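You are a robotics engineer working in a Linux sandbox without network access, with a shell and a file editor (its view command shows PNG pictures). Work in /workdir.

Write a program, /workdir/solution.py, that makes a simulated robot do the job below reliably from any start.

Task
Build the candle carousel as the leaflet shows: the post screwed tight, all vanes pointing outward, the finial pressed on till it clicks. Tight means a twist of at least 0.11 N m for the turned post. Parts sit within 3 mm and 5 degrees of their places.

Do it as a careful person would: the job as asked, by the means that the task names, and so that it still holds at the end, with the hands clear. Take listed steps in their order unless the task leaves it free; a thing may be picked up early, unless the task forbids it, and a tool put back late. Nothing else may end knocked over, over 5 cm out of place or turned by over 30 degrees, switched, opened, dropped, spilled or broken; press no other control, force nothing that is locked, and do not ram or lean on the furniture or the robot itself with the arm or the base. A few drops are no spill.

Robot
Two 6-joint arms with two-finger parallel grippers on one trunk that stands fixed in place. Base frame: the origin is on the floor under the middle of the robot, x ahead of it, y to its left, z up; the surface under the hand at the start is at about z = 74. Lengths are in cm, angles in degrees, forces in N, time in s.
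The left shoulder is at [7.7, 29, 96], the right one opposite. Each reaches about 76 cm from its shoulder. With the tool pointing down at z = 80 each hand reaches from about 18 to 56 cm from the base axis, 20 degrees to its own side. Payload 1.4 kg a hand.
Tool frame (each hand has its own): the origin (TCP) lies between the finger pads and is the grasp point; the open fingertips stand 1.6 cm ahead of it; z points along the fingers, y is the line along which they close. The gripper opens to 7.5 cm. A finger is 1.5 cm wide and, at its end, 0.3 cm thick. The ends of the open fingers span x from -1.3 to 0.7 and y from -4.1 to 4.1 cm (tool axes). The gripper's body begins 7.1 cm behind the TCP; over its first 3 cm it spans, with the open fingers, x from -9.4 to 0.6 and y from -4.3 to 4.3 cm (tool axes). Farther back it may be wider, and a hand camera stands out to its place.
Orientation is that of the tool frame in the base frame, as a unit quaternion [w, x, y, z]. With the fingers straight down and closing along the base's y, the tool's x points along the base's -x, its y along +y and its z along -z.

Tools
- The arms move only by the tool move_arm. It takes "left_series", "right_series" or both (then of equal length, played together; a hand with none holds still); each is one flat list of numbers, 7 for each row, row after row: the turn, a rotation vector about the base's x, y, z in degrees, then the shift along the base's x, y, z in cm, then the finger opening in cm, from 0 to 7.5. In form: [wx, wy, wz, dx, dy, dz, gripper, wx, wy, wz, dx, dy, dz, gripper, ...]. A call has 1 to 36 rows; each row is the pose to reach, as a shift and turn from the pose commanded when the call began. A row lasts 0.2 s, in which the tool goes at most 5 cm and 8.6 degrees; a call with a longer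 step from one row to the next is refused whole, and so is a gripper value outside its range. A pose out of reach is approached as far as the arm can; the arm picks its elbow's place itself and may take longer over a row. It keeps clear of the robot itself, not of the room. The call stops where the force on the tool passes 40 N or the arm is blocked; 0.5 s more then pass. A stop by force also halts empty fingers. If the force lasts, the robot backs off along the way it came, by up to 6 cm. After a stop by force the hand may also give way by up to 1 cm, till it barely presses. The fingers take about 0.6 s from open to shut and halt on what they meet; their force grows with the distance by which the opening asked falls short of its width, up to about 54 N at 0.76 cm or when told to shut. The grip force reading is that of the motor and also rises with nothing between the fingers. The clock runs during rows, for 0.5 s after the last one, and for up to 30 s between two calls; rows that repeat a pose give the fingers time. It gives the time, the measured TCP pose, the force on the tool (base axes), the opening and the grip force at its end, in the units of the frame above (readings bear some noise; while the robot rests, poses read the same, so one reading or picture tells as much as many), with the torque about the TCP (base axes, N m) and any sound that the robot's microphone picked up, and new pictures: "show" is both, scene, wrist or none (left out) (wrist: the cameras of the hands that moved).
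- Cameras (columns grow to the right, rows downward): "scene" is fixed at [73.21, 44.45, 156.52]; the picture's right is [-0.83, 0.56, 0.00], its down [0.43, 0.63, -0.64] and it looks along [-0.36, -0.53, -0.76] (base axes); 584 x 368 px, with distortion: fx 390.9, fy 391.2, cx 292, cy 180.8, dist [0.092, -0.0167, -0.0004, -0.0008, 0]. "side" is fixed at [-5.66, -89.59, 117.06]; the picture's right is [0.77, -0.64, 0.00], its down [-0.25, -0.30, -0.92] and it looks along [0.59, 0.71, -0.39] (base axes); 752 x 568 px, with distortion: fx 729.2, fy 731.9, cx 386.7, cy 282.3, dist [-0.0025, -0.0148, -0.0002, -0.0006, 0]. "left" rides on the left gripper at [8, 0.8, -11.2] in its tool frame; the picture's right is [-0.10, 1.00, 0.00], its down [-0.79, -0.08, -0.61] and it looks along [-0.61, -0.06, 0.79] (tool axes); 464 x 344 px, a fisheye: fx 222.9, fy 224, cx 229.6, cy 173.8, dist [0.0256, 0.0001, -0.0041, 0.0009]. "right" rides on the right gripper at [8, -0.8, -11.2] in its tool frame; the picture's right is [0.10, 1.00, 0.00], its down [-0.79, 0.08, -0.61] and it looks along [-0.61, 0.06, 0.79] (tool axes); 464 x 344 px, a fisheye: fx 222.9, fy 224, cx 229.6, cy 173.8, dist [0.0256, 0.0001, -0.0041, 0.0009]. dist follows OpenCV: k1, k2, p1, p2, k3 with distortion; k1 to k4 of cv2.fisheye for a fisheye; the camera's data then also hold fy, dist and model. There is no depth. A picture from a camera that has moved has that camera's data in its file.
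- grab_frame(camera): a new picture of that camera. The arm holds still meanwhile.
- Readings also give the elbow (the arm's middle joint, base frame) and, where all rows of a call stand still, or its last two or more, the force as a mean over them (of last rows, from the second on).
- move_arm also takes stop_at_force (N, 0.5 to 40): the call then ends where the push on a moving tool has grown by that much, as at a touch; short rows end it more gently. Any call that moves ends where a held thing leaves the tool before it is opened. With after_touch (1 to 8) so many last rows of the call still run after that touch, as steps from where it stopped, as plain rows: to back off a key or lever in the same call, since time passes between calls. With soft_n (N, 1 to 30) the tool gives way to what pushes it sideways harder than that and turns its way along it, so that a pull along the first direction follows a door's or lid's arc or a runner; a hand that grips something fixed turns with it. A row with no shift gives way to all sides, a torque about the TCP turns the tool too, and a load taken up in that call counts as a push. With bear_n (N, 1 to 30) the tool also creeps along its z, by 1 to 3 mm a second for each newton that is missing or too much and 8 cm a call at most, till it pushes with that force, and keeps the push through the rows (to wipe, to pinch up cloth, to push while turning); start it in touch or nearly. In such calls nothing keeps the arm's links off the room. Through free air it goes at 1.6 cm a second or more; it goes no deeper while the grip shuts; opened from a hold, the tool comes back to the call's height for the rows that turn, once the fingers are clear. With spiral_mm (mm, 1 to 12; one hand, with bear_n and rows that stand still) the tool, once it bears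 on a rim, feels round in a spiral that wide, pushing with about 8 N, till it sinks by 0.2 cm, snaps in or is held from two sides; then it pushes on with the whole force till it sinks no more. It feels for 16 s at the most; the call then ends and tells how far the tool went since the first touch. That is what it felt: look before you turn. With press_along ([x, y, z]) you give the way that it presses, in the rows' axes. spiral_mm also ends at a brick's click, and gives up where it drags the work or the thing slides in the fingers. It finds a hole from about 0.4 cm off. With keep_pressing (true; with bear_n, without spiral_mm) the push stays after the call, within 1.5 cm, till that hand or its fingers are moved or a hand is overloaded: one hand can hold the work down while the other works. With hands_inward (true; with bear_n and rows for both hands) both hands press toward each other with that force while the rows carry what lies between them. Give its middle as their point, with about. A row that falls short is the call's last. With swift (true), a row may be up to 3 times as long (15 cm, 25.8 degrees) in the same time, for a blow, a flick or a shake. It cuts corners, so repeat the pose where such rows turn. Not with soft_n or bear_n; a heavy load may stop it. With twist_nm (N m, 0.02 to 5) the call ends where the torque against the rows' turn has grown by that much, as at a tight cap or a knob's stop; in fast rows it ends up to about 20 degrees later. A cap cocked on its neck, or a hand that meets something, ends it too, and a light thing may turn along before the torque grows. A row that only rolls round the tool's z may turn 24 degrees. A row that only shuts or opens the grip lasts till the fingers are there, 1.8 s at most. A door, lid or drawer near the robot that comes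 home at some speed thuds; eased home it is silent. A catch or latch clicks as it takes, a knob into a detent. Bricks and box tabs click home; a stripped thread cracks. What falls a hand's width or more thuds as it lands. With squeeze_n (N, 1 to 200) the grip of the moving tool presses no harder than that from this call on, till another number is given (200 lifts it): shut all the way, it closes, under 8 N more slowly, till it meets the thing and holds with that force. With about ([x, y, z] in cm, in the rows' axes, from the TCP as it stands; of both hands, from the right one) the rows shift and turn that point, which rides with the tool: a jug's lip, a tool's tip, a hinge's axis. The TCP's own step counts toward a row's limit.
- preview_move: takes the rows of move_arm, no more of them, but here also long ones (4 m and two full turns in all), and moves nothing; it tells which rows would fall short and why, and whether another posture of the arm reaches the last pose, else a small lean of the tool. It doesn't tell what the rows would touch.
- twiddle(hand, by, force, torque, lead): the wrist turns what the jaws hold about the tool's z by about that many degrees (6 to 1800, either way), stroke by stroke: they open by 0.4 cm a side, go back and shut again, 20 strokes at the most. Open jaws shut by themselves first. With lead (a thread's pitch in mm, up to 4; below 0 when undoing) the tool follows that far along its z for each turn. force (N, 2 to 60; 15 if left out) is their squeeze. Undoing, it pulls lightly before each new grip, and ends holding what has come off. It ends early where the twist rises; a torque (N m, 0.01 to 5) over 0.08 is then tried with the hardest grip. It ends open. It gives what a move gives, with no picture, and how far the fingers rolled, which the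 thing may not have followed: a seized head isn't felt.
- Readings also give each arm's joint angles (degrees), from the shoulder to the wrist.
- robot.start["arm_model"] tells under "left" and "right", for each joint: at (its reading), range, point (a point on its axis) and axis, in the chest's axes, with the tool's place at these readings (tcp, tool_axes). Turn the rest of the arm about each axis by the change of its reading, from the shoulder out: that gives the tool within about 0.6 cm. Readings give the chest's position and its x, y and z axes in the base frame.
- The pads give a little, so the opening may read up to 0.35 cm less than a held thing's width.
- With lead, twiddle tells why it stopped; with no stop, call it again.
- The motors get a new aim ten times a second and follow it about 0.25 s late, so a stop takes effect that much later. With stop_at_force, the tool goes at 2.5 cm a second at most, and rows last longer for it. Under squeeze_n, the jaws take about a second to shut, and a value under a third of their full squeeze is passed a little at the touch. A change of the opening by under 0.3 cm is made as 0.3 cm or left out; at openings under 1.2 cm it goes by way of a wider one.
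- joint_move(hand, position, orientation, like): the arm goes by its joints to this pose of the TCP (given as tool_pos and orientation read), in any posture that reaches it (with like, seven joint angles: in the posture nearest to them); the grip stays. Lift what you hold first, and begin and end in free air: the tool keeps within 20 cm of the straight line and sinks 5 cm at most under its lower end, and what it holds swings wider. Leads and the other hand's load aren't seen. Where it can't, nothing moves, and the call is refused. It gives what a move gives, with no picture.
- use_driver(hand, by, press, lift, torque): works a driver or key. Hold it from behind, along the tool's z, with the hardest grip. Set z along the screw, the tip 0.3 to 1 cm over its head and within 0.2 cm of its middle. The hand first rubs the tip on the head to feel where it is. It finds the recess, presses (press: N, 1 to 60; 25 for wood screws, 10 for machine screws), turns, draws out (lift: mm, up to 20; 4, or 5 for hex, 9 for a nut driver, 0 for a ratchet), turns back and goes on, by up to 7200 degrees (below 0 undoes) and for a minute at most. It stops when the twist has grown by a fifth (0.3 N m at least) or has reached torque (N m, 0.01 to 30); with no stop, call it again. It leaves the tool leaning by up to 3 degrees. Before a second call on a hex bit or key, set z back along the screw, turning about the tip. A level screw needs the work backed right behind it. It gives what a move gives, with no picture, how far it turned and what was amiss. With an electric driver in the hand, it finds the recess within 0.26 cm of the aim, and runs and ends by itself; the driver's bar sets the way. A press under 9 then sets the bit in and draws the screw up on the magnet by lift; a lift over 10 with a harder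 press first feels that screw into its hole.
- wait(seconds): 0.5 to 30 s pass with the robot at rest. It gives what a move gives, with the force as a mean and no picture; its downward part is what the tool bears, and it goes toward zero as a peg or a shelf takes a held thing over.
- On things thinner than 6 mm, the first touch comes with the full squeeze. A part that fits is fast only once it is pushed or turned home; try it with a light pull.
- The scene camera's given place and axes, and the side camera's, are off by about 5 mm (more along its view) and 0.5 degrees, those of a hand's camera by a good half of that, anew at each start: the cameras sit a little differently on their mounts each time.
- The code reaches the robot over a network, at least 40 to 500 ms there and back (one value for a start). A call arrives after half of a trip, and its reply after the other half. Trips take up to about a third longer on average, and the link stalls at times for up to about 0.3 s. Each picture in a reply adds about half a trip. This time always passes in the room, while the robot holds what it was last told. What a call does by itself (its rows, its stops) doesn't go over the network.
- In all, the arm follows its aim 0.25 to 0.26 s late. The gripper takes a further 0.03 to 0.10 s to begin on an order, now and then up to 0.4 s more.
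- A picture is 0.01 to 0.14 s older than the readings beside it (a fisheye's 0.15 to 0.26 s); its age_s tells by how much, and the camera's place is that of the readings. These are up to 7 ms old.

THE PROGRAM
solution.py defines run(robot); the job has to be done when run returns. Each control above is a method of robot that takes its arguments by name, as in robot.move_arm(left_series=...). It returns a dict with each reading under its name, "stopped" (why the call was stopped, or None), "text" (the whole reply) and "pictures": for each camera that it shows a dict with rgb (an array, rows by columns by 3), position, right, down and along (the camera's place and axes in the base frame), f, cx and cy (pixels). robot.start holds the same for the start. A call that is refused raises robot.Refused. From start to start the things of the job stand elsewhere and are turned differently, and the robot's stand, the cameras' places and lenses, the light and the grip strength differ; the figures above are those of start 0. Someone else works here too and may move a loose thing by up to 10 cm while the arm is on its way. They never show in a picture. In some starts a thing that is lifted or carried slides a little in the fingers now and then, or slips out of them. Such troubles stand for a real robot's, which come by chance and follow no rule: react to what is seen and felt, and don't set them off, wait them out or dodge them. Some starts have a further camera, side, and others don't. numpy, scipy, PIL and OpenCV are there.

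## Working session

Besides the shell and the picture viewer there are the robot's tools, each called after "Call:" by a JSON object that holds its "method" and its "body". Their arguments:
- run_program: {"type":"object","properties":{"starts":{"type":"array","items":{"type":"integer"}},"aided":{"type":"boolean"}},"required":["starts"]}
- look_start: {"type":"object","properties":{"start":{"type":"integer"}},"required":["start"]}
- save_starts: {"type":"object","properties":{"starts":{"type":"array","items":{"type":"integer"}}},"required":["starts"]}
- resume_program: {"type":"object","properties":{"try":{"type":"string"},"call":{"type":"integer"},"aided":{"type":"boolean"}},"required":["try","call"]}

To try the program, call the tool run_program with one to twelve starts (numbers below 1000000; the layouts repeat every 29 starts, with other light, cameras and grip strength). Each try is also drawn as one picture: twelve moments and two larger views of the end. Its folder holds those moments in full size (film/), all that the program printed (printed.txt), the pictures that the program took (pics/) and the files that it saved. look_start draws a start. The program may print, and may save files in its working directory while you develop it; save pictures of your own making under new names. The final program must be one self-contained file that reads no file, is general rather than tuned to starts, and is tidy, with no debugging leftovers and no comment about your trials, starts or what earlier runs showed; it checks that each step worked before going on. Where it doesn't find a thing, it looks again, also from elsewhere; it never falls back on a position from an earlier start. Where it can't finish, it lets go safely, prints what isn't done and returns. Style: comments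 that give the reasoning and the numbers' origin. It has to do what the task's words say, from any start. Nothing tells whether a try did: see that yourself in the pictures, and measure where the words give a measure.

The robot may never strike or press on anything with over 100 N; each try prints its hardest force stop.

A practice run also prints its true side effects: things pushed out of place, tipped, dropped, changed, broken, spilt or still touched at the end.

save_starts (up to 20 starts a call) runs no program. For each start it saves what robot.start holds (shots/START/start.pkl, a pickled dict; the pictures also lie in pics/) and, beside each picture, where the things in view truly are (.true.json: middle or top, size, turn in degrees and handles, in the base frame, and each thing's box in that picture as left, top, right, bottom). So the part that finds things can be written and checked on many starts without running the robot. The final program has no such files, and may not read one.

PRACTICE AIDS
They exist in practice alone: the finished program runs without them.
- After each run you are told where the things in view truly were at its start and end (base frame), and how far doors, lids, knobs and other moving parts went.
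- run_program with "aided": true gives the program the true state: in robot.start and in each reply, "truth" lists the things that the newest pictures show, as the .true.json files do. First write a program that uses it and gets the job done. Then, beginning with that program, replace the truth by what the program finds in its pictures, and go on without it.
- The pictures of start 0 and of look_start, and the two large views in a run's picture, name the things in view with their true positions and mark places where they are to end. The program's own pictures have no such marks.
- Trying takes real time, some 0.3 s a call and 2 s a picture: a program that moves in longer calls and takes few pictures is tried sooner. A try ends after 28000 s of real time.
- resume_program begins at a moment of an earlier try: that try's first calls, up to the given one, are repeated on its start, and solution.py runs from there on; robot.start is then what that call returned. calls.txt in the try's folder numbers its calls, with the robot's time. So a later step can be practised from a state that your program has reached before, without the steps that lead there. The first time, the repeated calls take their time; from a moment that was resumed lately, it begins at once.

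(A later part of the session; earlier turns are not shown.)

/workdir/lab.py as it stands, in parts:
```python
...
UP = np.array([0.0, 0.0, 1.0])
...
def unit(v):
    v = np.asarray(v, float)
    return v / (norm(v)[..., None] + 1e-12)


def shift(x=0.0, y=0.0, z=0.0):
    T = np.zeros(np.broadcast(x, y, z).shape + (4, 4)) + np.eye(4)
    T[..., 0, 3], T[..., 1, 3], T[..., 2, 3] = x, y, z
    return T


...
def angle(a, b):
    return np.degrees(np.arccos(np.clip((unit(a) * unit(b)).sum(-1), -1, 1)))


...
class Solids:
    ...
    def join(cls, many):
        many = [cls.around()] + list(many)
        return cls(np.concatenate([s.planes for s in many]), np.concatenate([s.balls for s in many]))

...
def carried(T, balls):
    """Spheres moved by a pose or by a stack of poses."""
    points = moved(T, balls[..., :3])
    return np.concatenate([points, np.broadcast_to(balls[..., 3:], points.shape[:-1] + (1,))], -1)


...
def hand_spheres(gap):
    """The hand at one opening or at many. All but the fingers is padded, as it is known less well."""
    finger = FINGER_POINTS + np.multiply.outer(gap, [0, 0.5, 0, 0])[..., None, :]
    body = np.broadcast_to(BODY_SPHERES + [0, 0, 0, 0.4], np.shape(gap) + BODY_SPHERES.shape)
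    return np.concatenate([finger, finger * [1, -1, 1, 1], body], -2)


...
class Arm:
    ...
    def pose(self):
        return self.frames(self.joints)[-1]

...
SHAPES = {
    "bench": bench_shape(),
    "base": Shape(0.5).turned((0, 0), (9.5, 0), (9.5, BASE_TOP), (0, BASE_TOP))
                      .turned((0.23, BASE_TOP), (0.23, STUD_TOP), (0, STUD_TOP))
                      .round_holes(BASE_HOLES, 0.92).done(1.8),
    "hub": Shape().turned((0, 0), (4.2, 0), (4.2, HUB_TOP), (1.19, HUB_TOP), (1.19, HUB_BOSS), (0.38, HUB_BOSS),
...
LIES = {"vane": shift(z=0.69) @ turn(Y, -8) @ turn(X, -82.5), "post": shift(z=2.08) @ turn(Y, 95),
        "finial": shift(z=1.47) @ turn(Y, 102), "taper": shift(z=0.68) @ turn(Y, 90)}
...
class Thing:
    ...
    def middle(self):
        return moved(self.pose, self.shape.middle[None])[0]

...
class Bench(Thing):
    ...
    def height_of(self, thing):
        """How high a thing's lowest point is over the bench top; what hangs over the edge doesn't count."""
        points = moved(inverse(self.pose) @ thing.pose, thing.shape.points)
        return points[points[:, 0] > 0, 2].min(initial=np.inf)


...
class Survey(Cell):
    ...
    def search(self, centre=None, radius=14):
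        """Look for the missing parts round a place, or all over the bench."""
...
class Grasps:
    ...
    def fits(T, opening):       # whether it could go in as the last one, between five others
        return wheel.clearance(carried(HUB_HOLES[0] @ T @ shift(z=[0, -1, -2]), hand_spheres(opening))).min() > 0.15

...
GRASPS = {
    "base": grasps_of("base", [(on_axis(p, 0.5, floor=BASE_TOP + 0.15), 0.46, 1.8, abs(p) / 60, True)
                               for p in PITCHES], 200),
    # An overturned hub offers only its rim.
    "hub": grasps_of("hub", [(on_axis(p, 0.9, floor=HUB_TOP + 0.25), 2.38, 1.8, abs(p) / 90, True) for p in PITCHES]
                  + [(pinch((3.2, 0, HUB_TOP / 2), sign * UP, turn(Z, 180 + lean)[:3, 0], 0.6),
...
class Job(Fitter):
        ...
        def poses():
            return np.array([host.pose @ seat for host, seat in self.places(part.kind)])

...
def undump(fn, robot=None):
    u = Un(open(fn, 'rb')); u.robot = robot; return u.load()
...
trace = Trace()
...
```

```bash
cd /workdir && cat > t113.py <<'EOF'
from lab import *
import glob,re
seen={}
for d in sorted(glob.glob('runs/047_start1*')):
    for f in sorted(glob.glob(d+'/s*.pkl'),key=lambda f:int(re.findall(r'\d+',f)[-1])):
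        c=undump(f)
        for t in c.parts:
            if t.host is None and t.in_hand is None and t.kind!='base':
                g=t.pose[2,:3]; key=(d[-3:],t.kind,*np.round(t.middle[:2]/3))
                if t.kind=='vane' and angle(g,LIES['vane'][2,:3])<12 : continue
                if t.kind=='vane' and t.tilt<8: continue
                if t.kind!='vane': continue
                if key not in seen: seen[key]=1; print(f[-18:],t.kind,np.round(t.middle,1),np.round(g,2),'z0 %.2f'%(t.pose[2,3]-74),'low %.2f'%c.bench.height_of(t))
print(LIES['vane'][2])
sh=SHAPES['vane']; P=np.vstack(sh.clouds); H=ConvexHull(P)
vol=[ConvexHull(cl).volume for cl in sh.clouds]; com=sum(v*(cl.max(0)+cl.min(0))/2 if i<2 else v*np.array([5.2,0,.83]) for i,(v,cl) in enumerate(zip(vol,sh.clouds)))/sum(vol); print(vol,com)
for s,e in zip(H.simplices,H.equations):
    n=e[:3]; p=com-n*(com@n+e[3]); A=P[s]; w=np.linalg.lstsq(np.r_[A.T,np.ones((1,3))],np.r_[p,1],rcond=None)[0]
    if w.min()>-0.03: print('stable up',np.round(-n,2),'com h %.2f'%-(com@n+e[3]),'z0 %.2f'%-e[3],np.round(w,2))
EOF
OMP_NUM_THREADS=1 python3 t113.py
```

```text
7_start162/s46.pkl vane [ 34.3 -47.9  75.3] [-0.12  0.19  0.97] z0 1.49 low -0.03
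7_start162/s70.pkl vane [ 50.6 -49.2  75.3] [0.17 0.99 0.03] z0 0.67 low -0.02
_start162/s788.pkl vane [ 43.4 -44.1  75.1] [-0.12  0.57 -0.81] z0 1.83 low 0.02
_start162/s813.pkl vane [ 52.3 -58.3  75.1] [-0.12  0.54 -0.83] z0 1.78 low -0.04
_start162/s911.pkl vane [ 53.7 -75.3  75.1] [-0.12  0.58 -0.81] z0 1.75 low -0.06
_start162/s991.pkl vane [ 59.6 -36.6  75.2] [ 0.15  0.99 -0.01] z0 0.61 low -0.21
start162/s1180.pkl vane [ 50.2 -26.8  75.2] [-0.13  0.57 -0.81] z0 1.86 low -0.00
start162/s1180.pkl vane [ 50.6 -37.5  75.1] [-0.12  0.55 -0.83] z0 1.77 low -0.04
start162/s1258.pkl vane [ 59.  -38.3  75.1] [-0.13  0.56 -0.82] z0 1.80 low -0.02
start162/s1284.pkl vane [ 48.8 -26.5  75.1] [-0.13  0.56 -0.82] z0 1.85 low 0.01
start162/s1311.pkl vane [ 46.5 -37.9  75.1] [-0.12  0.54 -0.83] z0 1.83 low 0.02
start162/s1379.pkl vane [ 54.9 -23.   75.1] [-0.13  0.55 -0.82] z0 1.85 low -0.01
start162/s1430.pkl vane [75.2 -2.4 75.2] [ 0.15  0.99 -0.01] z0 0.62 low -0.18
start162/s1522.pkl vane [ 54.4 -34.9  75.1] [-0.14  0.54 -0.83] z0 1.89 low -0.03
start162/s1646.pkl vane [ 57.8 -24.   75.2] [-0.13  0.55 -0.82] z0 1.92 low 0.08
start162/s1720.pkl vane [ 55.1 -33.5  75.3] [-0.09  0.45 -0.89] z0 1.87 low 0.03
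start162/s1754.pkl vane [ 63.7 -29.1  75.2] [-0.12  0.56 -0.82] z0 1.88 low 0.07
start162/s2009.pkl vane [ 50.4 -34.9  75.2] [-0.12  0.53 -0.84] z0 1.85 low 0.03
start162/s2009.pkl vane [ 47.2 -47.5  75.3] [ 0.16  0.99 -0.  ] z0 0.68 low -0.03
start162/s2077.pkl vane [57.1  8.1 75.2] [-0.13  0.56 -0.82] z0 1.89 low 0.05
7_start163/s46.pkl vane [ 37.4 -45.1  75.8] [ 0.02 -0.51  0.86] z0 1.46 low -0.01
start163/s1142.pkl vane [55.6 19.7 75.3] [0.17 0.99 0.01] z0 0.71 low 0.01
7_start164/s79.pkl vane [ 43.9 -26.7  75.2] [-0.12  0.53 -0.84] z0 1.88 low 0.06
_start164/s142.pkl vane [ 56.6 -42.1  75.2] [-0.11  0.54 -0.84] z0 1.82 low 0.00
start164/s1089.pkl vane [ 29.1 -26.6  74.8] [-0.22 -0.62  0.75] z0 1.45 low 0.01
start164/s1152.pkl vane [ 49.7 -11.1  75.1] [-0.12  0.54 -0.83] z0 1.83 low 0.02
start164/s1274.pkl vane [ 46.5 -40.2  75.2] [-0.14  0.54 -0.83] z0 1.93 low 0.03
start164/s1403.pkl vane [ 51.1 -36.9  75.1] [-0.12  0.53 -0.84] z0 1.82 low 0.00
start164/s1436.pkl vane [ 51.3 -15.8  75.1] [-0.11  0.59 -0.8 ] z0 1.73 low -0.05
start164/s1537.pkl vane [ 47.7 -36.9  75.2] [-0.13  0.55 -0.82] z0 1.93 low 0.04
start164/s1567.pkl vane [ 51.6 -41.6  75.2] [-0.11  0.42 -0.9 ] z0 1.83 low -0.02
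start164/s1698.pkl vane [ 54.  -26.3  75.2] [-0.12  0.56 -0.82] z0 1.84 low 0.03
start164/s1906.pkl vane [ 50.4 -33.6  75.1] [-0.12  0.56 -0.82] z0 1.82 low 0.02
start164/s2005.pkl vane [ 51.1 -30.6  75.2] [-0.12  0.57 -0.81] z0 1.86 low 0.07
start164/s2105.pkl vane [ 45.8 -38.9  75.2] [-0.12  0.53 -0.84] z0 1.82 low 0.01
start164/s2296.pkl vane [ 49.6 -49.   75.2] [-0.13  0.52 -0.84] z0 1.87 low 0.04
start164/s2774.pkl vane [ 49.2 -44.1  75.3] [ 0.15  0.99 -0.03] z0 0.71 low -0.07
start164/s2860.pkl vane [ 43.5 -46.9  75.3] [0.16 0.99 0.  ] z0 0.68 low -0.02
start164/s2928.pkl vane [ 48.2 -52.3  75.3] [-0.13  0.57 -0.81] z0 2.00 low 0.12
_start165/s991.pkl vane [ 51.5 -47.2  75.1] [ 0.01 -0.92  0.39] z0 0.94 low -0.05
start166/s1840.pkl vane [ 49.3 -36.2  75.1] [-0.12  0.53 -0.84] z0 1.82 low 0.00
start166/s1873.pkl vane [ 46.5 -30.   75.6] [ 0.04 -0.76  0.65] z0 1.26 low -0.03
start166/s2158.pkl vane [ 48.4 -13.4  75.2] [-0.12  0.55 -0.83] z0 1.88 low 0.06
start166/s2225.pkl vane [ 58.8 -10.7  75.1] [-0.13  0.54 -0.83] z0 1.85 low 0.01
start166/s2302.pkl vane [ 49.1 -43.4  75.1] [-0.13  0.54 -0.83] z0 1.82 low -0.03
start166/s2335.pkl vane [ 58.1 -13.3  75.1] [-0.12  0.52 -0.84] z0 1.73 low -0.09
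start166/s2386.pkl vane [ 51.2 -22.1  75.3] [ 0.16  0.99 -0.01] z0 0.66 low -0.06
start166/s2453.pkl vane [60.1 -3.3 75.1] [-0.11  0.56 -0.82] z0 1.77 low -0.03
start166/s2504.pkl vane [ 51.  -35.3  75.1] [-0.12  0.53 -0.84] z0 1.81 low -0.00
start166/s2821.pkl vane [58.4 -5.9 75.2] [-0.14  0.54 -0.83] z0 1.91 low -0.03
start166/s2956.pkl vane [ 52.1 -37.9  75.8] [0.3  0.94 0.18] z0 0.64 low -0.16
start166/s2988.pkl vane [ 47.4 -29.   75.2] [-0.13  0.46 -0.88] z0 1.90 low -0.02
start166/s3008.pkl vane [ 52.7 -37.7  75.3] [0.16 0.99 0.02] z0 0.66 low -0.05
start166/s3102.pkl vane [ 56.4 -39.3  74.7] [-0.23 -0.54  0.81] z0 1.37 low -0.11
start169/s1216.pkl vane [ 47.6 -54.9  75.2] [-0.12  0.57 -0.81] z0 1.88 low 0.07
start169/s1660.pkl vane [ 64.1 -25.4  75.1] [-0.12  0.58 -0.81] z0 1.81 low -0.02
_start170/s703.pkl vane [ 42.8 -17.2  75.2] [-0.12  0.56 -0.82] z0 1.86 low 0.04
_start170/s746.pkl vane [ 43.5 -37.5  75.1] [-0.12  0.52 -0.84] z0 1.75 low -0.07
_start170/s779.pkl vane [61.1 10.5 75.3] [ 0.16  0.99 -0.  ] z0 0.72 low 0.02
_start170/s808.pkl vane [ 30.5 -55.4  75.4] [ 0.19  0.98 -0.  ] z0 0.67 low -0.04
_start170/s934.pkl vane [ 39.5 -51.7  75.1] [-0.12  0.53 -0.84] z0 1.76 low -0.06
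_start170/s973.pkl vane [58.8  4.8 75.1] [-0.13  0.55 -0.82] z0 1.83 low -0.06
start170/s1244.pkl vane [ 55.9 -25.7  74.9] [-0.14  0.56 -0.82] z0 1.59 low -0.32
start170/s1412.pkl vane [ 43.3 -25.1  75.1] [-0.12  0.56 -0.82] z0 1.82 low -0.00
start170/s1412.pkl vane [ 44.  -53.3  75.1] [-0.13  0.55 -0.82] z0 1.77 low -0.08
start170/s1462.pkl vane [ 45.  -25.7  75. ] [-0.14  0.55 -0.82] z0 1.78 low -0.12
start170/s1568.pkl vane [ 54.7 -36.9  74.9] [-0.13  0.54 -0.83] z0 1.64 low -0.21
start170/s1611.pkl vane [ 51.2 -55.5  75.1] [ 0.13  0.99 -0.05] z0 0.58 low -0.33
start170/s1865.pkl vane [ 55.5 -21.3  75.1] [-0.12  0.58 -0.81] z0 1.81 low -0.01
start170/s1865.pkl vane [ 45.7 -57.2  75.2] [ 0.16  0.99 -0.01] z0 0.55 low -0.17
[ 0.14 -0.98  0.13  0.69]
[2.8008479999999993, 1.263548, 4.043920000000002] [2.59 0.   0.6 ]
stable up [0.17 0.99 0.  ] com h 1.13 z0 0.70 [0.43 0.39 0.18]
stable up [-0.13  0.55 -0.82] com h 1.01 z0 1.83 [0.73 0.09 0.18]
stable up [-0.16 -0.77  0.62] com h 1.28 z0 1.33 [0.62 0.01 0.37]
stable up [-0.25 -0.58  0.78] com h 1.33 z0 1.50 [ 0.66  0.34 -0.01]
stable up [ 0.14 -0.98  0.1 ] com h 1.10 z0 0.68 [0.2  0.37 0.42]
stable up [ 1. -0. -0.] com h 3.28 z0 0.69 [0.35 0.15 0.5 ]
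```

```bash
cd /workdir && cat > t114.py <<'EOF'
from lab import *
G=GRASPS['vane']
def lie(up,z): 
    up=unit(up); x=unit(np.eye(3)[0]-up*up[0]); R=np.eye(4); R[:3,:3]=[x,np.cross(up,x),up]; return shift(z=z)@R
L={'A':LIES['vane'],'B':lie([-.125,.55,-.825],1.84),'C':lie([.16,.99,0],.69)}
for k,T in L.items(): print(k,Rotation.from_matrix(T[:3,:3]).as_euler('ZYX',degrees=True))
print(len(G.cost))
for g in range(len(G.cost)):
    row=[]
    for k,T in L.items():
        tool=T@G.poses[g]; b=carried(tool,hand_spheres(G.opening[g])); row.append(((b[:,2]-b[:,3]).min(),angle(tool[:3,2],-UP)))
    if any(r[0]>0.0 for r in row): print(g,'w %.2f c %.1f'%(G.width[g],G.cost[g]),'FIT' if G.fits[g] else '   ',' | '.join('%s %5.2f %3.0f'%(k if r[0]>.08 else ' ',*r) for k,r in zip(L,row)))
EOF
OMP_NUM_THREADS=1 python3 t114.py; python3 - <<'EOF'
import re,glob,collections
for d in sorted(glob.glob('/workdir/runs/047_start1*')):
    out=[]
    for l in open(d+'/trace.txt'):
        if m:=re.search(r"found 1 \[\('vane'.*\), (\d+)\)",l): out.append('\n   F'+m[1])
        elif m:=re.search(r"pick vane (\w)\w+ (\d+) (-?\d+)",l): out.append(m[1]+m[2])
        elif m:=re.search(r"put vane \[.*\] (\d+) ",l): out.append('>'+m[1])
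        elif 'STEP' in l: out.append('|')
        elif 'DROP vane' in l: out.append('DROP')
    if d[-3:] in ('161','165','167','164'): print(d[-3:],' '.join(out)[:1500])
EOF
```

```text
A [ -0.   -8.  -82.5]
B [ -0.     7.19 146.31]
C [ 0.   -9.18 90.  ]
144
11 w 0.94 c 2.0        0.03   8 |   -14.61 133 |   -21.82 166
15 w 0.94 c 2.0       -8.20  78 | B  0.82  54 |   -13.90 110
16 w 0.94 c 2.0       -11.48  97 | B  1.88  34 |   -10.11  90
17 w 0.94 c 2.0       -15.87 117 | B  2.04  15 |   -5.35  70
18 w 0.94 c 2.0       -19.82 137 | B  2.11  10 |   -0.23  51
19 w 0.94 c 2.0       -21.84 156 | B  1.91  27 |   -0.12  31
20 w 0.20 c 2.5       -15.39 120 |   -6.04  93 | C  1.86  42
21 w 0.20 c 2.5       -17.92 135 |   -5.46  90 | C  2.07  31
22 w 0.20 c 2.5       -17.46 141 |   -4.92  86 | C  1.87  39
24 w 0.20 c 2.5     A  1.45  60 |   -6.21  87 |   -19.09 138
25 w 0.20 c 2.5     A  1.69  45 |   -6.78  90 |   -19.44 149
26 w 0.20 c 2.5     A  1.84  39 |   -7.30  94 |   -16.04 141
27 w 0.20 c 2.5     A  0.82  47 |   -7.40  96 |   -14.53 123
31 w 1.38 c 0.5        0.06  43 |   -20.95 170 |   -18.41 129
32 w 1.38 c 0.8     A  0.22  33 |   -19.73 162 |   -20.14 139
33 w 1.38 c 0.8     A  0.38  24 |   -17.98 153 |   -21.36 149
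34 w 1.38 c 0.9     A  0.65  15 |   -17.39 143 |   -22.15 158
35 w 1.38 c 1.2     A  0.97   8 |   -17.07 133 |   -22.44 166
36 w 1.38 c 0.8     A  0.32  29 |   -18.89 158 |   -20.84 144
37 w 3.15 c 0.6        0.03  11 |   -13.09 123 |   -20.68 171
38 w 3.15 c 0.6        0.03  10 |   -12.68 124 |   -18.24 156
42 w 3.15 c 0.6       -17.84 127 |   -1.13  72 | C  0.11  36
43 w 3.15 c 0.6       -20.35 141 |   -0.84  66 | C  0.23  21
44 w 3.15 c 0.6       -21.73 156 |   -0.79  60 | C  0.38   6
45 w 3.15 c 0.6       -21.88 169 |   -0.71  57 | C  0.33   9
46 w 3.15 c 0.6       -20.78 170 |   -0.65  56 | C  0.18  24
57 w 0.20 c 1.2     A  0.51  40 |   -6.88  92 |   -17.20 147
58 w 0.20 c 1.2     A  0.51  40 |   -7.14  94 |   -14.14 137
63 w 0.20 c 1.2       -11.81 105 |   -6.35  95 | C  0.36  56
64 w 0.20 c 1.2       -14.45 120 |   -5.94  93 | C  0.46  42
65 w 0.20 c 1.2       -16.67 132 |   -5.47  90 | C  0.61  32
66 w 0.20 c 1.2       -17.23 140 |   -5.08  88 | C  0.59  33
67 w 0.20 c 1.2       -16.05 140 |   -4.75  86 |    0.04  43
69 w 0.20 c 1.2     A  0.18  60 |   -6.01  87 |   -18.06 138
70 w 0.20 c 1.2     A  0.38  48 |   -6.47  90 |   -18.58 148
86 w 0.94 c 2.0       -11.83  97 | B  1.85  34 |   -10.13  90
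87 w 0.94 c 2.0       -15.14 117 | B  2.03  15 |   -6.79  70
88 w 0.94 c 2.0       -16.89 137 | B  2.11  10 |   -2.87  51
89 w 0.94 c 2.0       -18.50 156 | B  1.93  27 |   -0.15  31
90 w 0.94 c 2.0       -21.31 172 | B  1.81  47 |    0.04  14
91 w 0.94 c 2.0       -22.01 161 |   -2.45  67 |    0.05  14
92 w 0.20 c 2.5       -13.41 120 |   -7.08  93 | C  1.70  42
93 w 0.20 c 2.5       -14.98 135 |   -6.59  90 | C  2.06  31
94 w 0.20 c 2.5       -18.03 141 |   -5.88  86 | C  1.89  39
95 w 0.20 c 2.5       -17.65 133 |   -5.21  84 | C  1.60  57
97 w 0.20 c 2.5     A  1.51  45 |   -5.64  90 |   -18.88 149
98 w 0.20 c 2.5     A  1.84  39 |   -6.33  94 |   -19.32 141
99 w 0.20 c 2.5     A  1.66  47 |   -6.78  96 |   -16.49 123
104 w 1.38 c 0.8 FIT A  0.10  33 |   -22.16 162 |   -16.85 139
105 w 1.38 c 0.9     A  0.40  24 |   -21.81 153 |   -17.19 149
106 w 1.38 c 0.9     A  0.59  15 |   -20.93 143 |   -19.14 158
107 w 1.38 c 1.1     A  0.87   8 |   -19.51 133 |   -20.84 166
108 w 1.38 c 0.8 FIT A  0.30  29 |   -22.07 158 |   -17.13 144
109 w 3.15 c 0.6        0.02  11 |   -11.98 123 |   -22.08 171
110 w 3.15 c 0.6        0.04  10 |   -12.87 124 |   -21.84 156
115 w 3.15 c 0.6       -16.08 127 |   -4.96  72 |    0.08  36
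116 w 3.15 c 0.6       -16.96 141 |   -3.23  66 | C  0.21  21
117 w 3.15 c 0.6       -18.31 156 |   -1.52  60 | C  0.37   6
118 w 3.15 c 0.6       -20.65 169 |   -0.72  57 | C  0.34   9
119 w 3.15 c 0.6       -21.84 170 |   -0.65  56 | C  0.20  24
120 w 3.15 c 0.6       -21.79 157 |   -0.74  57 | C  0.09  39
130 w 0.20 c 1.2     A  0.51  40 |   -5.80  92 |   -18.61 147
131 w 0.20 c 1.2     A  0.52  40 |   -6.23  94 |   -17.95 137
132 w 0.20 c 1.2     A  0.38  47 |   -6.57  96 |   -15.48 123
133 w 0.20 c 1.2     A  0.28  60 |   -6.78  97 |   -12.18 106
137 w 0.20 c 1.2       -12.48 120 |   -6.98  93 | C  0.29  42
138 w 0.20 c 1.2       -13.20 132 |   -6.61  90 | C  0.60  32
139 w 0.20 c 1.2       -16.00 140 |   -6.17  88 | C  0.60  33
140 w 0.20 c 1.2       -17.22 140 |   -5.66  86 | C  0.45  43
141 w 0.20 c 1.2       -16.71 133 |   -5.12  84 | C  0.21  57
161 | r35 >83 | r34 >83 | | | | | | | | | | | | | | | | | | | r34 >83 r108 | r108 | | r36 >83 r108 | r131 >83 r132 >83 r108 | r57 >83 r108 | r108 | | | |
164 | r107 >83 DROP 
   F147 | r35 >83 DROP 
   F83 | r57 >83 DROP 
   F147 | | | | | | | | | | | | | | | | | | | | | | | r98 
   F83 | r107 >83 r108 | r108 | r98 
   F41 | r107 >83 DROP 
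   F82 | r16 >148 DROP 
   F146 | r17 >146 r18 >146 r18 >146 r18 >146 r17 >146 r108 | r17 >146 r17 >147 r16 >147 r17 >146 DROP | 
   F147 | r17 >146 DROP 
   F143 | | r17 >146 r17 >147 r18 >146 DROP 
   F145 | r17 >147 DROP 
   F154 | | r90 >144 r90 >145 r89 >145 r89 >145 r88 >145 DROP 
   F145 | r17 >146 r18 >146 r19 >147 r90 >144 r89 >145 DROP 
   F82 | r102 | r88 >143 DROP 
   F145 | r98 >83 r108 | r90 >143 r88 >144 DROP 
   F144 | r88 >145 r88 >144 r87 >145 r87 >145 r19 >148 DROP 
   F147 | r89 >144 r88 >145 r89 >143 r88 >145 r87 >145 r87 >145 r16 >147 r15 >146 r15 >146 r17 >147 DROP 
   F147 | r17 >147 r17 >147 r17 >146 r16 >147 r17 >146 DROP 
   F146 | r17 >147 r16 >147 r16 >146 r15 >147 r17 >147 r17 >147 r15 >145 r16 >146 r16 >146 r16 >146 r17 >146 r17 >146 r17 >147 r17 >147 r17 >147 r16 >147 r17 >147 r17 >146 r18 >146 r86 >146 DROP 
   F91 | r116 >88 r137 >91 r117 >87 r42 >87 DROP 
   F90 | r44 >88 r44 >89 r120 >89 DROP 
   F144 | r17 >146 r18 >146 DROP
165 | | | | | | | | | | | | | | | | r3 | r34 >83 r108 | r70 >83 r108 DROP 
   F83 | r98 >83 r108 | r132 >83 r108 | r107 
   F67 | r57 >83 r108 | r107 >83 DROP 
   F81 | r108 | | | | |
167 | r57 >83 DROP 
   F81 | | | | | | | | | | | | | | | | | | | | | | | | | | | | | | | | | | | r107 
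   F83 | r58 >83 r108 | r108 | r36 >83 r108 | r58 >83 DROP 
   F81 | r106 >83 r108 | r57 >83 DROP 
   F84 | r108 
   F83 | r57 >83 r108 | r107 >83 r108 | | | |
```

```bash
cd /workdir && sed -n '160,215p' src/40_shapes.py; for s in 163 170; do echo == $s; grep -vE "^\[[0-9]+ [0-9]+s\] (look|guessed|renewed|STOP)" runs/047_start$s/trace.txt | tail -32 | cut -c1-210 | awk '!s[substr($0,index($0,"]"))]++'; done
```

```text
    def middle(self):
        return moved(self.pose, self.shape.middle[None])[0]

    @property
    def tilt(self):
        return angle(self.pose[:3, 2], UP)

    @property
    def doubt(self):
        """How far it may be from where it is thought to be, as six spreads (see adjust)."""
        if self.in_hand is not None:       # the finial is round both ways, so the pads don't square it up
            return GRIPPED * ((8, 1, 8, 1, 2, 1) if self.kind == "finial" else 1)
        if self.host or self.anchor is not None:       # the hub is free to spin, and vanes rattle
            play = {"hub": (2, 2, 12, 1, 1, 1), "vane": (3, 3, 3, 2, 2, 2)}
            return SEATED * play.get(self.kind, (2, 2, 2, 1.5, 1.5, 1))
        return STANDING if self.tilt < 1 and abs(self.pose[2, 3] - TABLE) < 0.1 else LYING

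    @property
    def rocks(self):
        """Whether it is the finial on its side, which lies steady on either of two bands of its bulb."""
        return self.kind == "finial" and self.in_hand is None and self.tilt > 80

    def other_guesses(self):
        """Where else it may have got to, each as a list of (thing, attribute, value)."""
        if self.in_hand is not None:        # swung about the pads' middle, and slid or sunk between them
            sunk = np.outer((0.8, 1.3, 1.8), -(self.pose @ inverse(self.in_hand))[2, 0:3:2])
            slid = [shift(x, 0, 1 + z) @ turn(Y, swing) @ shift(z=-1) @ self.in_hand for swing in (0, 12, -12, 25, -25)
                    for x, z in ((0, 0), (0.5, 0), (-0.5, 0), (0, 0.5), (0, 1.0), *sunk)]
            return [[(self, "in_hand", T), (self, "anchor", T)] for T in slid]
        if self.host:
            return [[(hub, "seat", hub.seat @ turn(Z, spin))] for hub in self.line() if hub.kind == "hub"
                    for spin in (3, -3, 7, -7, 12, -12, 18, -18, 26, -26)]
        middle = shift(*self.middle)
        moves = [shift(x, y) @ middle @ turn(Z, yaw) @ inverse(middle)
                 for x, y, yaw in product((-1, 0, 1), (-1, 0, 1), (-12, 12))]
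        if self.rocks:      # by 13 degrees, over the ridge between the bands
            ridge = frame(self.pose[:3, 2], UP, self.pose[:3, 3] + 2.05 * self.pose[:3, 2] - 1.07 * UP)
            moves += [ridge @ turn(Y, rock) @ inverse(ridge) for rock in (13, -13)]
        return [[(self, "pose", move @ self.pose)] for move in moves if self.anchor is None]

    def solids(self):
        return self.shape.solids.at(self.pose)

    def line(self):
        """Itself, what it is fitted to, and so on down."""
        return [self] + (self.host.line() if self.host else [])


class Bench(Thing):
    leaflet = None      # its pose in the bench's frame

    def furniture(self):
        return Solids.join([WALLS, LEAFLET.at(self.leaflet)]).at(self.pose)

    def height_of(self, thing):
        """How high a thing's lowest point is over the bench top; what hangs over the edge doesn't count."""
== 163
[1366 2742s] pick vane left 44 0 [55.6 19.7 75.3] 5
[1373 2751s] closed 3.12 [ 1.08  0.26 -0.29  0.05 -0.43  0.21]
[1375 2753s] put vane [60.  22.2 74.8] 89 0
[1375 2753s] FAILURE Failed("the left arm can't reach that far") reach < put_down < fetch < fit < step < work
[1385 2778s] inspect [('base', (0.84)), ('post', (0.85)), ('taper', (0.91)), ('taper', (0.91)), ('socket', (0.81)), ('vane', (0.81)), ('socket', (0.74)), ('vane', (0.82)), ('socket', (0.68)), ('vane', (0.82)), 
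[1385 2778s] STEP 1385 cpu 400 fitted 12
[1385 2778s] put vane [60.  22.1 74.8] 89 0
[1385 2778s] FAILURE Failed("the left arm can't reach that far") reach < put_down < step < work
[1394 2798s] inspect [('base', (0.88)), ('post', (0.82)), ('taper', (0.91)), ('taper', (0.91)), ('socket', (0.76)), ('vane', (0.86)), ('socket', (0.77)), ('vane', (0.81)), ('socket', (0.77)), ('vane', (0.82)), 
[1394 2798s] STEP 1394 cpu 402 fitted 12
[1403 2820s] inspect [('base', (0.86)), ('post', (0.8)), ('taper', (0.81)), ('taper', (0.95)), ('socket', (0.82)), ('vane', (0.83)), ('socket', (0.79)), ('vane', (0.88)), ('socket', (0.73)), ('vane', (0.85)), (
[1403 2820s] STEP 1403 cpu 403 fitted 12
[1412 2842s] inspect [('base', (0.82)), ('post', (0.85)), ('taper', (0.89)), ('taper', (0.84)), ('socket', (0.86)), ('vane', (0.88)), ('socket', (0.88)), ('vane', (0.82)), ('socket', (0.78)), ('vane', (0.85)), 
[1412 2842s] STEP 1412 cpu 405 fitted 12
[1420 2859s] inspect [('base', (0.89)), ('post', (0.8)), ('taper', (0.86)), ('taper', (0.95)), ('socket', (0.76)), ('vane', (0.87)), ('socket', (0.77)), ('vane', (0.9)), ('socket', (0.78)), ('vane', (0.84)), ('
[1420 2859s] STEP 1420 cpu 406 fitted 12
[1420 2859s] FAILURE Failed("the vane can't be brought to its place as it is held") best_of < landing < put_down < step < work
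[1428 2882s] inspect [('base', (0.85)), ('post', (0.82)), ('taper', (0.87)), ('taper', (0.98)), ('socket', (0.84)), ('vane', (0.79)), ('socket', (0.85)), ('vane', (0.78)), ('socket', (0.78)), ('vane', (0.74)), 
[1428 2882s] STEP 1428 cpu 408 fitted 12
[1445 2910s] END the vane can't be brought to its place as it is held cpu 411
== 170
[1891 3433s] put vane [ 53.8 -33.9  75.8] 145 0
[1895 3439s] down [ 0.23  0.12 -0.21 -0.   -0.16 -0.03]
[1899 3446s] pick vane right 90 0 [ 55.5 -37.5  75.1] 46
[1909 3456s] closed 0.93 [-0.06  0.48 -0.08  0.15  0.02  0.09]
[1911 3459s] put vane [ 53.8 -33.9  75.9] 145 0
[1915 3464s] down [-0.24 -0.6  -0.15 -0.16  0.06  0.19]
[1919 3469s] pick vane right 90 0 [ 54.9 -37.5  75.2] 46
[1926 3477s] closed 0.89 [ 0.24 -0.39 -0.07 -0.22  0.02  0.05]
[1928 3480s] put vane [ 53.9 -33.9  75.8] 145 0
[1932 3485s] down [ 0.19 -0.02  0.09 -0.01  0.01  0.09]
[1936 3491s] pick vane right 89 0 [ 55.2 -37.6  75.1] 26
[1944 3500s] closed 0.89 [ 0.07 -0.06  0.22 -0.11 -0.05 -0.05]
[1946 3503s] put vane [ 54.8 -33.6  75.8] 145 0
[1950 3509s] down [-0.4  -0.07  0.19 -0.14  0.06  0.14]
[1954 3513s] FAILURE Failed('the vane could not be turned the right way') fetch < fit < step < work
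[1954 3515s] pick vane right 141 0 [ 45.7 -57.2  75.3] 58
[1962 3524s] closed 0.15 [ 0.07  0.55  0.24  0.14 -0.06  0.13]
[1964 3527s] put vane [56.1  1.2 74.7] 90 0.35
[1968 3536s] down [ 0.26  0.19  0.62  0.23  0.16 -0.08]
[1972 3543s] pick vane right 141 0 [60.1  3.4 75.4] 58
[1979 3551s] closed 0.11 [ 0.06 -0.24  0.08 -0.11  0.04  0.07]
[1981 3554s] put vane [ 52.2 -51.2  74.8] 92 0
[1983 3557s] DROP vane right 12 29 [48.89 -3.11 23.99]
[1984 3558s] FAILURE Stopped('dropped 1984') send < follow < travel < reach < put_down < fetch < fit < step < work
[1987 3561s] FAILURE Failed("the vane can't be brought to its place as it is held") best_of < landing < put_down < step < work
[2010 3591s] END the vane can't be brought to its place as it is held cpu 384
```

```bash
cd /workdir && f(){ awk -F'[][ ]' -v a=$2 -v b=$3 '$2>=a && $2<=b' runs/047_start$1/trace.txt | grep -vE "^\[[0-9]+ [0-9]+s\] (look|guessed|renewed|STOP|down|  turn|HOLES|seated|STEP|inspect)" | cut -c1-${4:-170}; }; grep -E "FAILURE|GONE" runs/047_start166/trace.txt | head -18 | cut -c1-190; echo; grep -E "DROP|GONE|not found" -A0 runs/047_start165/trace.txt | head -3; f 165 280 480 | grep found; echo; f 164 1343 1400 230; grep -h "STOP" runs/047_start164/trace.txt | cut -c1-330
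```

```text
[132 324s] FAILURE Stopped('the left arm was stopped: stopped in row 6 (left hand): the held thing left the tool; the commanded pose is now the measured one') send < send < follow < travel <
[219 453s] FAILURE Stopped('the left arm was stopped: stopped in row 9 (left hand): the held thing left the tool; the commanded pose is now the measured one') send < send < follow < glide < 
[369 846s] FAILURE Failed('not found: post') recover < recover < find_base < inspect < step < work
[382 883s] FAILURE Failed('the right arm has no free way') reach < screw < tighten < step < work
[587 1256s] FAILURE Lost('the socket is not where it was') expect < pick < fetch < fit < step < work
[785 1572s] FAILURE Failed('the left arm has no free way') reach < enter < fit < step < work
[889 1810s] FAILURE Lost('the socket is not where it was') expect < measure < line_up < enter < fit < step < work
[921 1869s] FAILURE Stopped('dropped 921') send < follow < travel < reach < enter < fit < step < work
[1141 2295s] FAILURE Lost('the socket is not where it was') expect < measure < line_up < enter < fit < step < work
[1160 2344s] FAILURE Lost('the taper is not where it was') expect < pick < fetch < fit < step < work
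[1211 2421s] FAILURE Lost('the socket is not where it was') expect < measure < enter < fit < step < work
[1374 2735s] FAILURE Lost('the socket is not where it was') expect < measure < line_up < enter < fit < step < work
[1388 2802s] FAILURE Lost('the socket is not where it was') expect < measure < enter < fit < step < work
[1419 2857s] FAILURE Stopped('dropped 1419') send < follow < travel < reach < enter < fit < step < work
[1494 2987s] FAILURE Lost('the socket is not where it was') expect < measure < enter < fit < step < work
[1529 3070s] FAILURE Lost('the socket is not where it was') expect < measure < enter < fit < step < work
[1702 3476s] FAILURE Stopped('dropped 1702') send < follow < travel < reach < put_down < fetch < fit < step < work
[1777 3594s] FAILURE Stopped('dropped 1777') send < follow < travel < reach < put_down < fetch < fit < step < work

[280 629s] DROP socket right 7 25 [ 16.02 -42.49  16.53]
--
[410 942s] FAILURE Failed('not found: socket') recover < recover < step < work
[301 654s] found 0 [] missing ['socket'] [[50.0, -44.0, 76.0], [46.0, -51.0, 76.0], [51.0, -44.0, 76.0]]
[301 657s] found 0 [] missing ['socket'] [[46.0, -51.0, 76.0], [50.0, -44.0, 76.0], [51.0, -44.0, 76.0]]
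[301 659s] found 0 [] missing ['socket'] [[46.0, -51.0, 76.0], [50.0, -44.0, 76.0], [50.0, -43.0, 76.0]]
[329 711s] found 0 [] missing ['socket'] [[50.0, -44.0, 77.0], [45.0, -51.0, 76.0], [51.0, -44.0, 76.0]]
[329 719s] found 0 [] missing ['socket'] [[45.0, -51.0, 76.0], [51.0, -43.0, 76.0], [42.0, 26.0, 76.0]]
[329 732s] found 0 [] missing ['socket'] [[45.0, -51.0, 76.0], [51.0, -43.0, 76.0], [51.0, -43.0, 76.0]]
[348 770s] found 0 [] missing ['socket'] [[46.0, -50.0, 75.0], [51.0, -43.0, 76.0], [63.0, -39.0, 76.0]]
[348 773s] found 0 [] missing ['socket'] [[46.0, -50.0, 76.0], [45.0, -50.0, 76.0], [51.0, -44.0, 76.0]]
[348 778s] found 0 [] missing ['socket'] [[45.0, -50.0, 76.0], [52.0, -44.0, 75.0], [45.0, -50.0, 76.0]]
[364 805s] found 0 [] missing ['socket'] [[46.0, -50.0, 76.0], [39.0, -67.0, 76.0], [45.0, -51.0, 76.0]]
[364 814s] found 0 [] missing ['socket'] [[45.0, -51.0, 76.0], [39.0, -67.0, 76.0], [51.0, -44.0, 76.0]]
[364 822s] found 0 [] missing ['socket'] [[39.0, -66.0, 76.0], [51.0, -44.0, 76.0], [51.0, -44.0, 75.0]]
[381 849s] found 0 [] missing ['socket'] [[49.0, -44.0, 76.0], [49.0, -45.0, 76.0], [50.0, -44.0, 75.0]]
[381 855s] found 0 [] missing ['socket'] [[50.0, -45.0, 76.0], [50.0, -44.0, 76.0], [50.0, -43.0, 76.0]]
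[381 858s] found 0 [] missing ['socket'] [[50.0, -44.0, 76.0], [49.0, -43.0, 76.0], [49.0, -44.0, 76.0]]
[410 910s] found 0 [] missing ['socket'] [[51.0, -44.0, 76.0], [46.0, -51.0, 76.0], [50.0, -44.0, 77.0]]
[410 929s] found 0 [] missing ['socket'] [[53.0, -49.0, 75.0], [45.0, -51.0, 76.0], [50.0, -44.0, 76.0]]
[410 942s] found 0 [] missing ['socket'] [[45.0, -51.0, 76.0], [50.0, -44.0, 76.0], [50.0, -44.0, 76.0]]
[410 942s] FAILURE Failed('not found: socket') recover < recover < step < work
[438 999s] found 0 [] missing ['socket'] [[49.0, 8.0, 78.0], [45.0, -51.0, 76.0], [46.0, -50.0, 76.0]]
[438 1002s] found 1 [('socket', ([ 45.5, -50.4,  75.6]), 57)] missing [] []

[1343 2541s] FAILURE Stopped('dropped 1343') send < follow < travel < reach < put_down < fetch < fit < step < work
[1369 2588s] FAILURE Failed('the left arm fell short of its goal') travel < viewpoint < sweep < search < recover < recover < step < work
[1372 2595s] FAILURE Stopped('the left arm was stopped: stopped in row 17 (left hand): the arm was blocked; the commanded pose is now the measured one') send < send < follow < travel < viewpoint < sweep < inspect < step < work
[1374 2599s] FAILURE Stopped('the left arm was stopped: stopped in row 23 (left hand): the arm was blocked; the commanded pose is now the measured one') send < send < follow < travel < viewpoint < sweep < inspect < step < work
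[1376 2604s] FAILURE Stopped('the left arm was stopped: stopped in row 28 (left hand): the arm was blocked; the commanded pose is now the measured one') send < send < follow < travel < viewpoint < sweep < inspect < step < work
[1371 2595s] STOP [ 83.52  23.28  89.43  78.74 117.45 -78.29] [ 78.7  76.6   2.1  87.7 126.9 -70.8] stopped in row 17 (left hand): the arm was blocked; the commanded pose is now the measured one
[1373 2599s] STOP [ 74.29  29.42  68.32  76.42 114.2  -45.09] [ 73.4  66.4   2.9  87.5 119.5 -42.9] stopped in row 23 (left hand): the arm was blocked; the commanded pose is now the measured one
[1375 2603s] STOP [ 71.24  -7.41 130.36  34.9  105.09 -95.02] [ 71.6  73.9   3.8  87.6 115.8 -68.6] stopped in row 28 (left hand): the arm was blocked; the commanded pose is now the measured one
[1574 2967s] STOP [ 33.33  16.02  91.07  70.2   54.88 -80.3 ] [ 33.06  17.42  90.21  71.38  55.45 -80.91] stopped in row 3 (right hand): the held thing left the tool; the commanded pose is now the measured one
```

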